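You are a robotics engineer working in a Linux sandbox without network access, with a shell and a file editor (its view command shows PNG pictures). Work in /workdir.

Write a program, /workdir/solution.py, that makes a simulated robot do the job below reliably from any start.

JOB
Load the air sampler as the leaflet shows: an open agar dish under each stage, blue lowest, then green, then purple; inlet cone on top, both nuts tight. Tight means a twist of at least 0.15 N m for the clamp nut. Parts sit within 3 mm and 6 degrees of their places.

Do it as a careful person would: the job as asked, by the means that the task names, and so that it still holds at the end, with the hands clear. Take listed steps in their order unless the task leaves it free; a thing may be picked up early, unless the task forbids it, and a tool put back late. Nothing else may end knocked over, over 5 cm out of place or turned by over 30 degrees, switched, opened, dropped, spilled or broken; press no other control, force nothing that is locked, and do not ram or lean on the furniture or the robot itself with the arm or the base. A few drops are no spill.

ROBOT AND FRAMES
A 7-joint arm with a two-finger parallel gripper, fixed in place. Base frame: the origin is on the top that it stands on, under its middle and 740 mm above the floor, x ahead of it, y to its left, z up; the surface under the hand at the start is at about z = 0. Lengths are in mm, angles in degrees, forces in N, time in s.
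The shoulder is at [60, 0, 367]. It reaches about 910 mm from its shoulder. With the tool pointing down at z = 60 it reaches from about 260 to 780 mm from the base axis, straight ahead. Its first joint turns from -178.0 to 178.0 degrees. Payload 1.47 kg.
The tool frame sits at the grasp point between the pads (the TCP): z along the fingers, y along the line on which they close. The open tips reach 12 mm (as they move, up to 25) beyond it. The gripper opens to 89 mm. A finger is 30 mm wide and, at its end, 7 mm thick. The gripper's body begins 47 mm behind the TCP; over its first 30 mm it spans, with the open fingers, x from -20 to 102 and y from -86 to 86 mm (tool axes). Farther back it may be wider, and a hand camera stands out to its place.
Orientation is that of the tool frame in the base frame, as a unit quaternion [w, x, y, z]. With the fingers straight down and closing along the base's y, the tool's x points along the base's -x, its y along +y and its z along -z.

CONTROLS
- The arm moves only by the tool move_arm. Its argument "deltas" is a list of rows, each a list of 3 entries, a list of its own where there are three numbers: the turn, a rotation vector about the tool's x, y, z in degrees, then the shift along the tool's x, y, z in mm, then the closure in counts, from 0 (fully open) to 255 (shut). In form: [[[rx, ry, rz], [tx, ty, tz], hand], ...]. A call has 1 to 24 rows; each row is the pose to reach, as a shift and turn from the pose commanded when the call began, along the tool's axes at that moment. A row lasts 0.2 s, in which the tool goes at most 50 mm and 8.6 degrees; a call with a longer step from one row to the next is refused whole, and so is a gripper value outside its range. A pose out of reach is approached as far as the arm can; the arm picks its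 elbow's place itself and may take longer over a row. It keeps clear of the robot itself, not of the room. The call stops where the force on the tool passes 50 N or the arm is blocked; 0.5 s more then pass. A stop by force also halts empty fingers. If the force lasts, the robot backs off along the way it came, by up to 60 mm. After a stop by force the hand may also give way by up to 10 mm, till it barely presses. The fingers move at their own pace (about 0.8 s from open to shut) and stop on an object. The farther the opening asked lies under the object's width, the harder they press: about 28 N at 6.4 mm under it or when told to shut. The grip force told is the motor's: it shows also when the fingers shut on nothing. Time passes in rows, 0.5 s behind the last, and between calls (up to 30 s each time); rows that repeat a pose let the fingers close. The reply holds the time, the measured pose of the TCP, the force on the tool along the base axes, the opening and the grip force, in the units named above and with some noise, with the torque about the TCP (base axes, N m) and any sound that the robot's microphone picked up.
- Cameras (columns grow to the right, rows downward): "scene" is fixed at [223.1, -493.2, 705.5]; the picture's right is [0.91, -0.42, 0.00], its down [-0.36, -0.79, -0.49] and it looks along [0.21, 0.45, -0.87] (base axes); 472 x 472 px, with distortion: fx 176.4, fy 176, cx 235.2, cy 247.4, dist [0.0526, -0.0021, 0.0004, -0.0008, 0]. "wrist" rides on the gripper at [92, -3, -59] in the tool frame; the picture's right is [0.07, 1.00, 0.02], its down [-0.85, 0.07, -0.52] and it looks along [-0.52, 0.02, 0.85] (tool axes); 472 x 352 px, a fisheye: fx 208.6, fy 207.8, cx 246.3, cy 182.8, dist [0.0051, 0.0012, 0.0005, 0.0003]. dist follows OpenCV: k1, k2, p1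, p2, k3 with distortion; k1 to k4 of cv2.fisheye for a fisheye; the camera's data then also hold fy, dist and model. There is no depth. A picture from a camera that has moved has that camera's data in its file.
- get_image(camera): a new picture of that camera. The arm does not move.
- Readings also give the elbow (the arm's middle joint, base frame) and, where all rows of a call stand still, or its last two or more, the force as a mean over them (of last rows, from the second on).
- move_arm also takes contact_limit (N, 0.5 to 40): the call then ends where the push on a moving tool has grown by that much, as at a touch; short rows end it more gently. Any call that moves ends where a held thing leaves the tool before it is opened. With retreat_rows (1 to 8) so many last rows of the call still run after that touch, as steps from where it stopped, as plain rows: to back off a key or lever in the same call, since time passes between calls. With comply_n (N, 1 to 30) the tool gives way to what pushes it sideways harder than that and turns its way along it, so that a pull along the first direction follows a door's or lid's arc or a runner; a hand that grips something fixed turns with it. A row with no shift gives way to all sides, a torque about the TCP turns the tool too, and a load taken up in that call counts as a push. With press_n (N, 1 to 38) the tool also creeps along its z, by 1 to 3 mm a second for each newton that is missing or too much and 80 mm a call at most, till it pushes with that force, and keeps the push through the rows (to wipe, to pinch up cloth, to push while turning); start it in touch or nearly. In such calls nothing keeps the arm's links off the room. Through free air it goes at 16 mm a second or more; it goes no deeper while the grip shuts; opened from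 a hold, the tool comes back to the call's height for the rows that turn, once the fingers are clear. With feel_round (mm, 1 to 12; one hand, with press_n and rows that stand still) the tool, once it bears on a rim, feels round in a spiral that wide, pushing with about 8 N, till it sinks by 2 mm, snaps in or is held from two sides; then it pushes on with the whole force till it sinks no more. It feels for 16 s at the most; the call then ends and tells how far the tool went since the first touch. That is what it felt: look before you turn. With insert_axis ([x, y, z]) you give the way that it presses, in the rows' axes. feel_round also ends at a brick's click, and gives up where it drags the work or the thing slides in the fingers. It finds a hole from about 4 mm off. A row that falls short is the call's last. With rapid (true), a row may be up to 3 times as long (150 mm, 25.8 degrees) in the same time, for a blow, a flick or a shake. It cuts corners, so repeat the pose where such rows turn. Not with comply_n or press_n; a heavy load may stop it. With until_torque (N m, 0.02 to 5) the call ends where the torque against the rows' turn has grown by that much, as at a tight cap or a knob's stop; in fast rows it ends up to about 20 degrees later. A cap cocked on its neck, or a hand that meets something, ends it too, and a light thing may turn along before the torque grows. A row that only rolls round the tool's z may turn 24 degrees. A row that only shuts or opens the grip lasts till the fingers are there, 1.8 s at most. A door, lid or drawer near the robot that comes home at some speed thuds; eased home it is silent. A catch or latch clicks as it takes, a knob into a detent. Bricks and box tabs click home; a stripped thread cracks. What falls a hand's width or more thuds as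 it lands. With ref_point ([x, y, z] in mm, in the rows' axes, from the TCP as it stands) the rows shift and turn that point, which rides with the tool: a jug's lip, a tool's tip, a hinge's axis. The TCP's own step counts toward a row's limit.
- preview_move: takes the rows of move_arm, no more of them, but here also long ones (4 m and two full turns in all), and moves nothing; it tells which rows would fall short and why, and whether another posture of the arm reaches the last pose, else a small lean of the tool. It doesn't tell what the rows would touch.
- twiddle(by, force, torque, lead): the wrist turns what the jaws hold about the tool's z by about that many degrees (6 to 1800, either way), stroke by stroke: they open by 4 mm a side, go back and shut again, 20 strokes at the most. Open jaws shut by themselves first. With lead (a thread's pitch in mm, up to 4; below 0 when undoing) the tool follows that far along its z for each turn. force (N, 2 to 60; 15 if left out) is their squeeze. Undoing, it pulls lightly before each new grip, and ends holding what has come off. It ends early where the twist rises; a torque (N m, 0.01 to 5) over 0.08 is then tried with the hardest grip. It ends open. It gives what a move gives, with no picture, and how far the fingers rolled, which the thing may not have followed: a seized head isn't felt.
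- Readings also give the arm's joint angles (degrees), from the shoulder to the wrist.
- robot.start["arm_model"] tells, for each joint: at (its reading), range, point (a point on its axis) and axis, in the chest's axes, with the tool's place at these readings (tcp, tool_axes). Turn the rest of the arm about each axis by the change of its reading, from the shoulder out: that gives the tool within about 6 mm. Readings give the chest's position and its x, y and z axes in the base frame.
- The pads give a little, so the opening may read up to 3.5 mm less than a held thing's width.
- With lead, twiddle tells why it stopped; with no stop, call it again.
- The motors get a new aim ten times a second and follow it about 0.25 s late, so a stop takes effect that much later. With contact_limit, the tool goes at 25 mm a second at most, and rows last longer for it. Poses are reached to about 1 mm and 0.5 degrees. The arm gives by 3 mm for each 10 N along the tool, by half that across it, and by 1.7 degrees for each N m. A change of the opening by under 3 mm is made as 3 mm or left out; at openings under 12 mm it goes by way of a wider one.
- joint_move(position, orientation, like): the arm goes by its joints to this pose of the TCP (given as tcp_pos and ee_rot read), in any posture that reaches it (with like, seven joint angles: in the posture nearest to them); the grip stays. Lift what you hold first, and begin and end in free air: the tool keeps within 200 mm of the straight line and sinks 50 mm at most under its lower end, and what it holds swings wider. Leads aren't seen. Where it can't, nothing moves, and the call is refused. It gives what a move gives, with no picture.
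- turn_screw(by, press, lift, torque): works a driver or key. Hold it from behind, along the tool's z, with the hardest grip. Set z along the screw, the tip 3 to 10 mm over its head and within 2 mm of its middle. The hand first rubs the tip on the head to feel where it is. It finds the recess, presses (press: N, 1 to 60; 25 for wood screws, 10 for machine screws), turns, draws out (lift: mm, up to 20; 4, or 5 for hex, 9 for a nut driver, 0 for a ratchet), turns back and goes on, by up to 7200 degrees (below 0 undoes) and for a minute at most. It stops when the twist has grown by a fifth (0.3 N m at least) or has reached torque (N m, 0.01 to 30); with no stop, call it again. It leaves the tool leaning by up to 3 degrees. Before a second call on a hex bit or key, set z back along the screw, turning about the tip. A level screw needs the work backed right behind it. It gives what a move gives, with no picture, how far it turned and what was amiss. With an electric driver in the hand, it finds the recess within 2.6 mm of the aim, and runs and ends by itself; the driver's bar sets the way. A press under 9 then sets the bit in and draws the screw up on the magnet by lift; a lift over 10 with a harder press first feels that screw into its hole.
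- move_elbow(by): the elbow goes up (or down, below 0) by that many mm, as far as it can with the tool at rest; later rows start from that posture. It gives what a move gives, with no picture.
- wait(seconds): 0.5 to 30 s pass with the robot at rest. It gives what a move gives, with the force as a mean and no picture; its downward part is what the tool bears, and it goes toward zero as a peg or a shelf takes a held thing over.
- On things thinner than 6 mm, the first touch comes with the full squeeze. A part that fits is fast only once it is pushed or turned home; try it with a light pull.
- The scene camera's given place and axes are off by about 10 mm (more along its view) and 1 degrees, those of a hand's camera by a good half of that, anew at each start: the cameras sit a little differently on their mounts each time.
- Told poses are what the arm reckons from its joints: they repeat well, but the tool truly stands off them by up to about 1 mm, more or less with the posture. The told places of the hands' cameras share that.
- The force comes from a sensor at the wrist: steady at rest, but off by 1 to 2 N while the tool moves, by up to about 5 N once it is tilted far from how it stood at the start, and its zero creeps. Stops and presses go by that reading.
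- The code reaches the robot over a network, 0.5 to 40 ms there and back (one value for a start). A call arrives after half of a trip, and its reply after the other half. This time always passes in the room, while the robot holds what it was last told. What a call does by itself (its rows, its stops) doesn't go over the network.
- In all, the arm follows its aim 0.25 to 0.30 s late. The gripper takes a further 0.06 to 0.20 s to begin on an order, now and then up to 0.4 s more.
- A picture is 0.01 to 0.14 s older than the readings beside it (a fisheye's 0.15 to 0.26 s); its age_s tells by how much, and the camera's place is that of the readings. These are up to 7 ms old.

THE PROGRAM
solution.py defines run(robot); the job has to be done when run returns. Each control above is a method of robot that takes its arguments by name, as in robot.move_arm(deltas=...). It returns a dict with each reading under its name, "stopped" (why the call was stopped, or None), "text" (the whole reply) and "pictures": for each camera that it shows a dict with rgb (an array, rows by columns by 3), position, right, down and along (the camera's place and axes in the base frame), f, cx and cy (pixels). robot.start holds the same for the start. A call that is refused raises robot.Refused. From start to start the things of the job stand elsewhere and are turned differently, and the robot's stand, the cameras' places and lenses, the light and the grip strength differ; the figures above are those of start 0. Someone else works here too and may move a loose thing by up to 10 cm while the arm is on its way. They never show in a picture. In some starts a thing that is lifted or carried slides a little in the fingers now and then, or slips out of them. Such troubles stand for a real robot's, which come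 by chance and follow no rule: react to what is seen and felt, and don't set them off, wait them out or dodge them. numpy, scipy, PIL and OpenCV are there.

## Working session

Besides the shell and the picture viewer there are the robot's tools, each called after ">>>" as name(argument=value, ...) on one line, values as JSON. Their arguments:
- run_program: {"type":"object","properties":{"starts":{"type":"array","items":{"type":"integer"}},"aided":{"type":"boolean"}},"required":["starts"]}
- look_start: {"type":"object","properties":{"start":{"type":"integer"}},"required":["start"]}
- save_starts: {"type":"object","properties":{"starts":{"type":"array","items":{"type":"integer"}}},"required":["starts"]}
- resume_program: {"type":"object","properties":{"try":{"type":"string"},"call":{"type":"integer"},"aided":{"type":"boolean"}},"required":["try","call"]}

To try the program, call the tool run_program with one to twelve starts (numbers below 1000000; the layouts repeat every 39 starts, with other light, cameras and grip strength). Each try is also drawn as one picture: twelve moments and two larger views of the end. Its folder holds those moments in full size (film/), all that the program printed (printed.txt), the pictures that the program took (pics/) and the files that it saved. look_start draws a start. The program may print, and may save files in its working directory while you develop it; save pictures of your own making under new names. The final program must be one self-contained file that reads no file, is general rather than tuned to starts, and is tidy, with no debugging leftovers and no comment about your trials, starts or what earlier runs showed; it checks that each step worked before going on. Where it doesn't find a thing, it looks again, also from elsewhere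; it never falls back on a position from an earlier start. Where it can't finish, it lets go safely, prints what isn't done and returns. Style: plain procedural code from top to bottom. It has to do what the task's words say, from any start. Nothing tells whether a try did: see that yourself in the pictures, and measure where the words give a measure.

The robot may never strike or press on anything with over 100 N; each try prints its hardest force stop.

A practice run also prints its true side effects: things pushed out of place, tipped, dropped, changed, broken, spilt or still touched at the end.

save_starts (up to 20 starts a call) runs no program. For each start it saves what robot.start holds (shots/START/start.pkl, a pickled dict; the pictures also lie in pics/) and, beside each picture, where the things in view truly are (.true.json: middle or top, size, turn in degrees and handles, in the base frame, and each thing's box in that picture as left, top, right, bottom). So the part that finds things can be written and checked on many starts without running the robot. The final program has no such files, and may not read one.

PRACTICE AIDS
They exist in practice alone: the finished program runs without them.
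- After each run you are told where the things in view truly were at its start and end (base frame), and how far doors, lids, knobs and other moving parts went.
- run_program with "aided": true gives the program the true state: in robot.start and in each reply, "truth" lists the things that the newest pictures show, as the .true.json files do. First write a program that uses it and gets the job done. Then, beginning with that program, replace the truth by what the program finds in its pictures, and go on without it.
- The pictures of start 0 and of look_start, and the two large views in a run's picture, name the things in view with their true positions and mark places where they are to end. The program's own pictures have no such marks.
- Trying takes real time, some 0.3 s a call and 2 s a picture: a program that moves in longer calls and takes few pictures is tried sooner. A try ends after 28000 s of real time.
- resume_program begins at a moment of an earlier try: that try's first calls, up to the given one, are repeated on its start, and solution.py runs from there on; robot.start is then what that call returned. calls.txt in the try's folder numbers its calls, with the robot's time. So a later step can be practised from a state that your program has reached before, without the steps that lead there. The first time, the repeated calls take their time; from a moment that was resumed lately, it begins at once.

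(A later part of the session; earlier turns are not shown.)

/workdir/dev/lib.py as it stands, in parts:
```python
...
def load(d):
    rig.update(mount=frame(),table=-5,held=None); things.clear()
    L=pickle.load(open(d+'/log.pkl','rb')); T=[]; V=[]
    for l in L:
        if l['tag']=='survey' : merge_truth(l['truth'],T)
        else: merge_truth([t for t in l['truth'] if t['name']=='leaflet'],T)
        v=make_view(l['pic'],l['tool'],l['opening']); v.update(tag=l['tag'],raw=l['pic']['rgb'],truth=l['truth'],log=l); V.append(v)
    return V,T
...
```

View /workdir/dev/v.png

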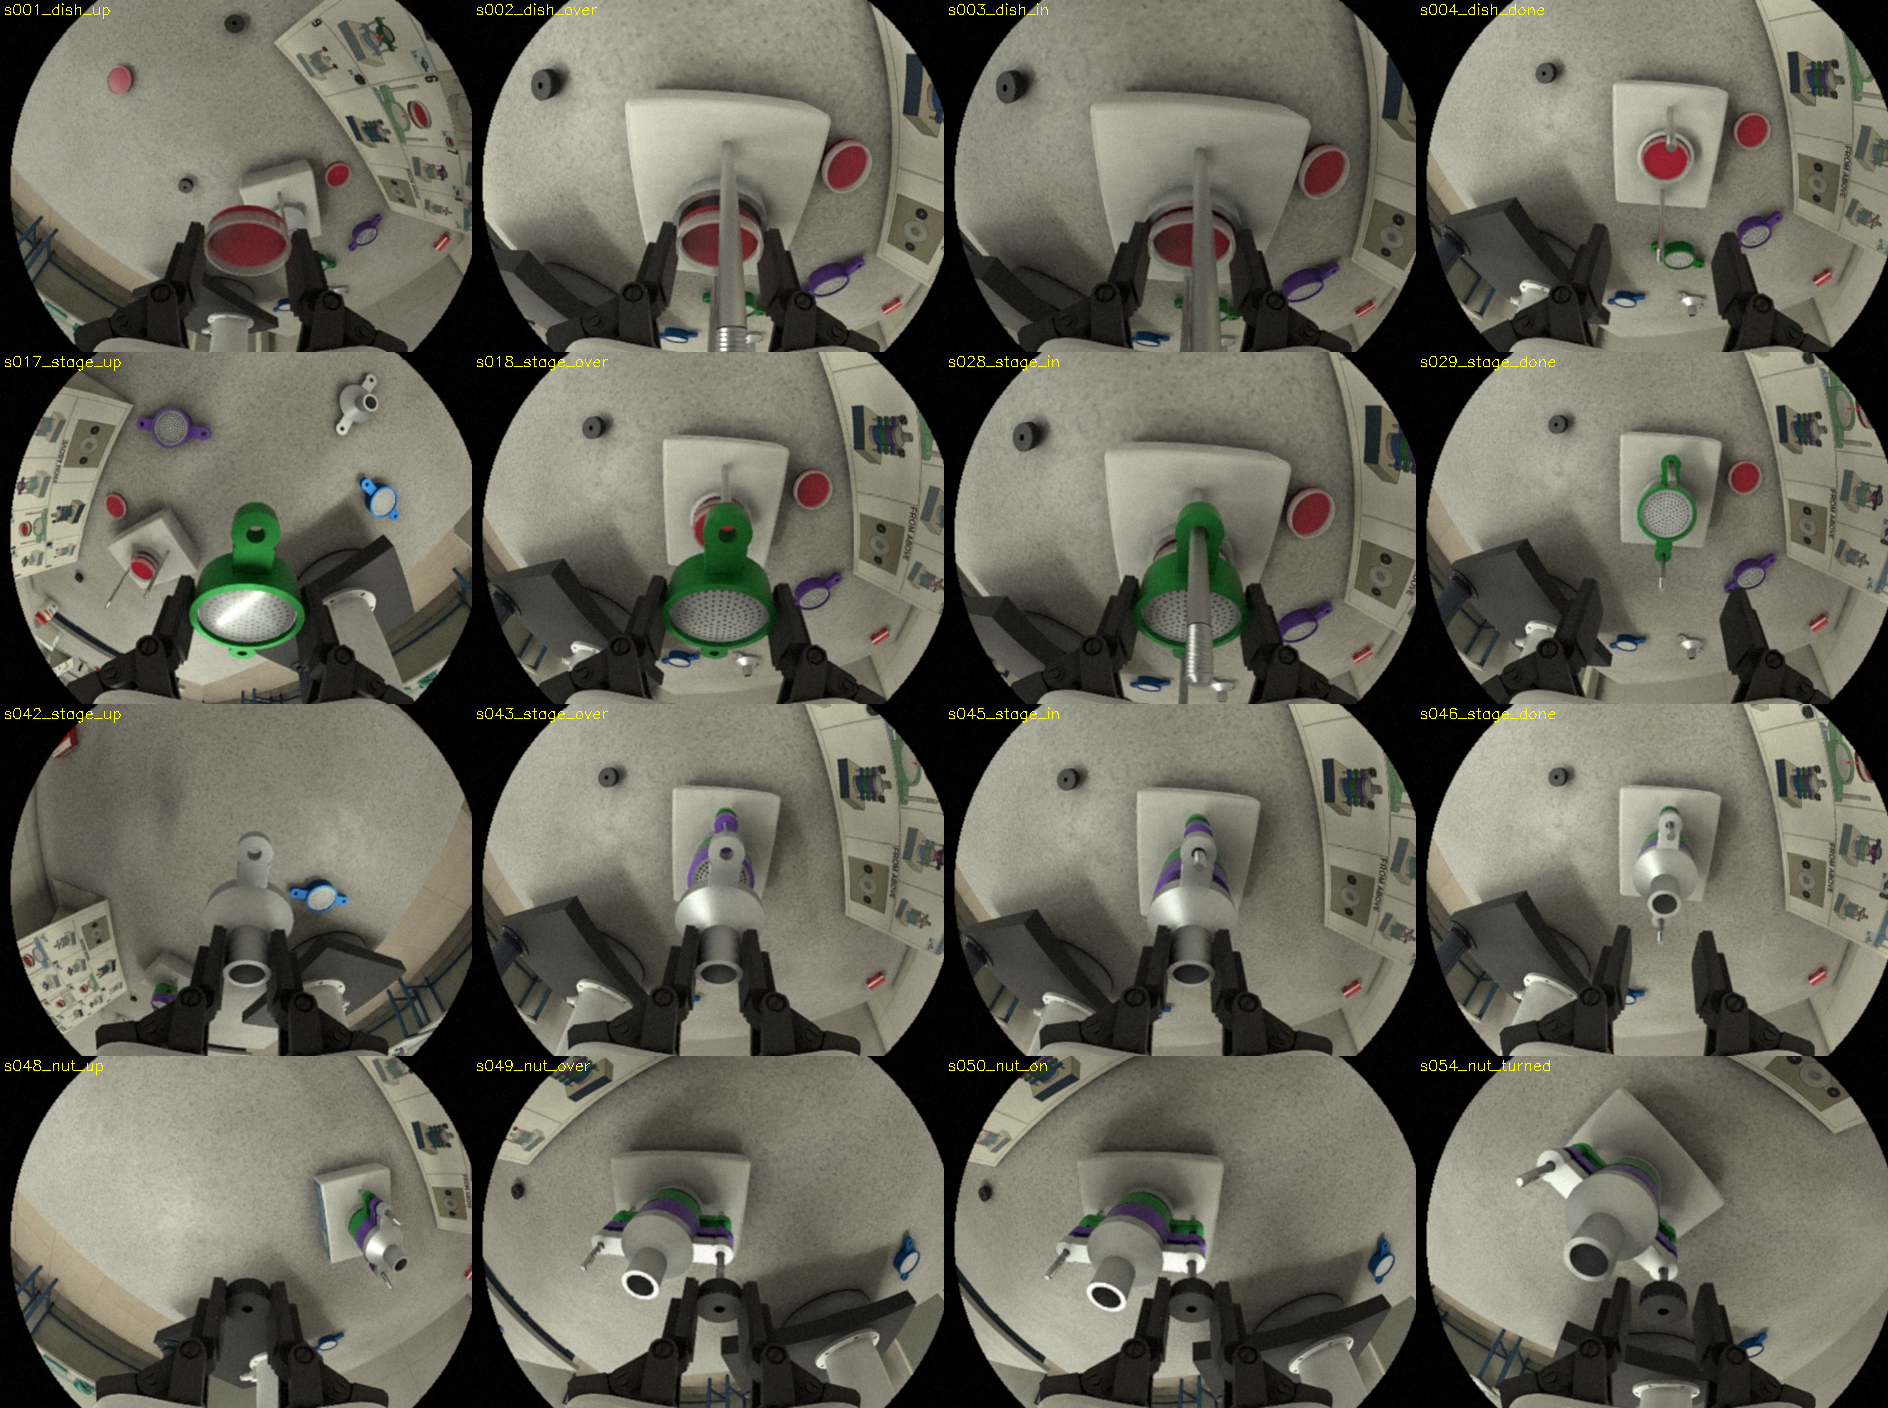

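```bash
cd /workdir && grep -n "OFFSET\|SEAT" -A1 runs/006_start0/printed.txt | cut -c1-330 | sed "s/('blood agar dish'[^)]*),//g" | head -40; python3 - <<'E'
import pickle
for n in ['s051_nut_turned','s053_nut_turned']:
    d=pickle.load(open(f'/workdir/runs/006_start0/{n}.pkl','rb')); print({k:v for k,v in d.items() if k not in('pictures','truth','text')})
E
sed -n '343,345p;373,376p;389,392p' runs/006_start0/printed.txt | cut -c1-400
python3 - <<'E'
import json,glob,numpy as np
for s in range(39):
    T=[]
    for f in glob.glob(f'/workdir/shots/{s}/pics/*.true.json'):
        d=json.load(open(f)); T+= d if isinstance(d,list) else d['things']
    if s==0: print(T[0])
    o=[t for t in T if t['name'] not in('blood agar dish','fine sieve stage','medium sieve stage','coarse sieve stage','inlet cone','clamp nut','sampler pump','leaflet')]
    P=[t for t in T if t not in o and t['name']!='leaflet']
    for t in o: print(s,t['name'],t['centre'],round(min(np.hypot(*(np.array(t['centre'])-p['centre'])[:2]) for p in P)))
E
```

```text
64:OFFSET (0, 0) t=68.2 p=[352.1, 215.5, 161.2] F=[-0.1, -0.1, 0.1] M=[0.01, -0.02, 0.0] op=54.7 g=0.0 stop=None depth 13.800000000000011
65-TRUTH stage_on [ ('sampler pump', [352.0, 216.0, 78.0], -108.0, 0, [0.0, 156.0])]
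--
67:SEAT t=73.8 p=[351.8, 215.5, 83.8] F=[0.1, 0.0, 0.0] M=[0.0, -0.01, 0.0] op=54.7 g=0.1 stop=None 88
68-TRUTH stage_in [ ('sampler pump', [352.0, 216.0, 78.0], -108.0, 0, [0.0, 156.0])]
--
127:OFFSET (0, 0.8) t=153.6 p=[352.7, 216.0, 161.1] F=[-0.1, -0.2, -0.8] M=[0.03, -0.01, 0.01] op=59.8 g=16.5 stop=None depth 13.900000000000006
128-TRUTH stage_on [ ('medium sieve stage', [353.0, 216.0, 147.0], -108.0, 0, [134.0, 159.0]),  ('sampler pump', [352.0, 216.0, 78.0], -108.0, 0, [0.0, 156.0])]
--
144:OFFSET (0, 1.3) t=169.7 p=[353.2, 216.0, 160.9] F=[-0.2, -0.1, -0.6] M=[0.04, -0.01, 0.01] op=59.8 g=16.6 stop=None depth 14.099999999999994
145-TRUTH stage_on [ ('medium sieve stage', [353.0, 215.0, 147.0], -108.0, 3, [131.0, 162.0]),  ('sampler pump', [352.0, 216.0, 78.0], -108.0, 0, [0.0, 156.0])]
--
173:OFFSET (0, 1.8) t=184.8 p=[354.3, 215.5, 175.0] F=[-0.2, 0.1, 0.7] M=[-0.03, 0.01, -0.02] op=59.8 g=16.7 stop=stopped in row 4: the force on the tool changed by as much as was asked; the commanded pose now lies on the row's line, as far along as the tool got depth 0.0
174-TRUTH stage_on [ ('medium sieve stage', [354.0, 215.0, 161.0], -109.0, 1, [148.0, 173.0]),  ('sampler pump', [352.0, 216.0, 78.0], -108.0, 0, [0.0, 156.0])]
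--
202:OFFSET (0, 2.5) t=199.9 p=[355.5, 214.7, 175.2] F=[0.2, 0.1, 0.1] M=[-0.01, 0.02, 0.01] op=59.8 g=16.7 stop=stopped in row 5: the force on the tool changed by as much as was asked; the commanded pose now lies on the row's line, as far along as the tool got depth -0.19999999999998863
203-TRUTH stage_on [ ('medium sieve stage', [355.0, 214.0, 161.0], -109.0, 0, [149.0, 173.0]),  ('sampler pump', [352.0, 216.0, 78.0], -108.0, 0, [0.0, 156.0])]
--
219:OFFSET (0, 0) t=216.1 p=[352.7, 215.5, 161.0] F=[0.2, 0.5, -0.6] M=[-0.06, 0.02, 0.01] op=59.8 g=16.2 stop=None depth 14.0
220-TRUTH stage_on [ ('medium sieve stage', [353.0, 215.0, 147.0], -108.0, 1, [134.0, 159.0]),  ('sampler pump', [352.0, 216.0, 78.0], -108.0, 0, [0.0, 156.0])]
--
222:SEAT t=220.6 p=[353.1, 216.2, 109.1] F=[-0.8, 0.3, 2.9] M=[-0.02, 0.13, 0.0] op=59.8 g=16.4 stop=None 112
223-TRUTH stage_in [ ('medium sieve stage', [353.0, 216.0, 95.0], -108.0, 1, [82.0, 108.0]),  ('sampler pump', [352.0, 216.0, 78.0], -108.0, 0, [0.0, 156.0])]
--
259:OFFSET (0, 0) t=273.6 p=[352.1, 216.1, 161.0] F=[-0.2, 0.2, -0.8] M=[-0.01, -0.05, 0.0] op=59.8 g=16.5 stop=None depth 14.0
260-TRUTH stage_on [  ('medium sieve stage', [352.0, 216.0, 78.0], -107.0, 0, [66.0, 91.0]),  ('coarse sieve stage', [352.0, 217.0,
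--
262:SEAT t=276.9 p=[352.3, 216.1, 131.7] F=[-0.2, 0.4, -0.7] M=[-0.04, -0.05, 0.0] op=59.8 g=16.7 stop=None 136
263-TRUTH stage_in [  ('medium sieve stage', [352.0, 216.0, 78.0], -107.0, 0, [66.0, 91.0]),  ('coarse sieve stage', [352.0, 216.0,
--
291:OFFSET (0, 0) t=311.6 p=[351.9, 215.3, 195.1] F=[-0.1, 0.3, -0.5] M=[-0.03, -0.03, 0.0] op=24.8 g=16.9 stop=None depth 13.900000000000006
292-TRUTH stage_on [  ('medium sieve stage', [353.0, 216.0, 79.0], -107.0, 0, [66.0, 91.0]),  ('coarse sieve stage', [352.0, 215.0
--
294:SEAT t=314.1 p=[352.2, 215.5, 182.2] F=[-0.3, 0.3, -0.6] M=[-0.04, -0.06, 0.0] op=24.8 g=16.9 stop=None 187
295-TRUTH stage_in [  ('medium sieve stage', [353.0, 216.0, 79.0], -107.0, 0, [66.0, 91.0]),  ('coarse sieve stage', [352.0, 215.0
{'stopped': None, 'taken': '', 'time': 407.0, 'tcp_pos': [337.1, 168.1, 178.3], 'ee_rot': [-0.003, -0.437, 0.9, 0.004], 'wrist_force': [-0.2, 0.0, 0.5], 'mean force': [-0.24, 0.01, 0.48], 'moment': [0.01, -0.05, 0.0], 'opening': 38.1, 'grasp_force': 0.1, 'joint angles': [2.0, -13.3, 30.7, 157.1, 12.7, 35.4, 149.8], 'elbow': [35.0, 26.0, 663.1], 'chest position': [0.2, 0.1, 367.2], 'chest axes': [[1.0, 0.0, 0.0], [0.0, 1.0, 0.0], [0.0, 0.0, 1.0]]}
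{'stopped': None, 'taken': '', 'time': 503.7, 'tcp_pos': [336.8, 168.0, 174.3], 'ee_rot': [0.0, 0.969, 0.246, 0.005], 'wrist_force': [-0.4, -0.1, 0.2], 'mean force': [-0.4, -0.14, 0.3], 'moment': [0.05, -0.08, -0.02], 'opening': 38.4, 'grasp_force': 0.0, 'joint angles': [19.4, -11.7, 12.7, 158.3, 4.4, 32.7, -0.3], 'elbow': [47.0, 8.0, 663.9], 'chest position': [0.2, 0.1, 367.2], 'chest axes': [[1.0, 0.0, 0.0], [0.0, 1.0, 0.0], [0.0, 0.0, 1.0]]}
chest axes: [[1.0, 0.0, 0.0], [0.0, 1.0, 0.0], [0.0, 0.0, 1.0]]
fingers rolled: 1010.0
strokes: 7
chest axes: [[1.0, 0.0, 0.0], [0.0, 1.0, 0.0], [0.0, 0.0, 1.0]]
fingers rolled: 214.0
strokes: 4
stopped: the twist at the wrist rose to the torque asked for
chest axes: [[1.0, 0.0, 0.0], [0.0, 1.0, 0.0], [0.0, 0.0, 1.0]]
fingers rolled: 1.0
strokes: 2
stopped: the twist at the wrist rose to the torque asked for
{'name': 'blood agar dish', 'centre': [466.0, 207.0, 6.0], 'size': [50.0, 50.0, 13.0], 'yaw': -144.0, 'tilt': 0, 'foot_top_z': [0.0, 13.0], 'box': [322, 125, 352, 156]}
4 cover slip carton [712.0, -395.0, 11.0] 258
4 cover slip carton [712.0, -395.0, 11.0] 258
17 reagent jar cap [623.0, 612.0, 95.0] 325
17 reagent jar cap [623.0, 612.0, 95.0] 325
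20 reagent jar cap [658.0, 413.0, 90.0] 315
20 reagent jar [658.0, 413.0, 44.0] 315
20 reagent jar cap [658.0, 413.0, 90.0] 315
20 reagent jar [658.0, 413.0, 44.0] 315
21 reagent jar cap [658.0, 618.0, 90.0] 263
21 reagent jar cap [658.0, 618.0, 90.0] 263
```

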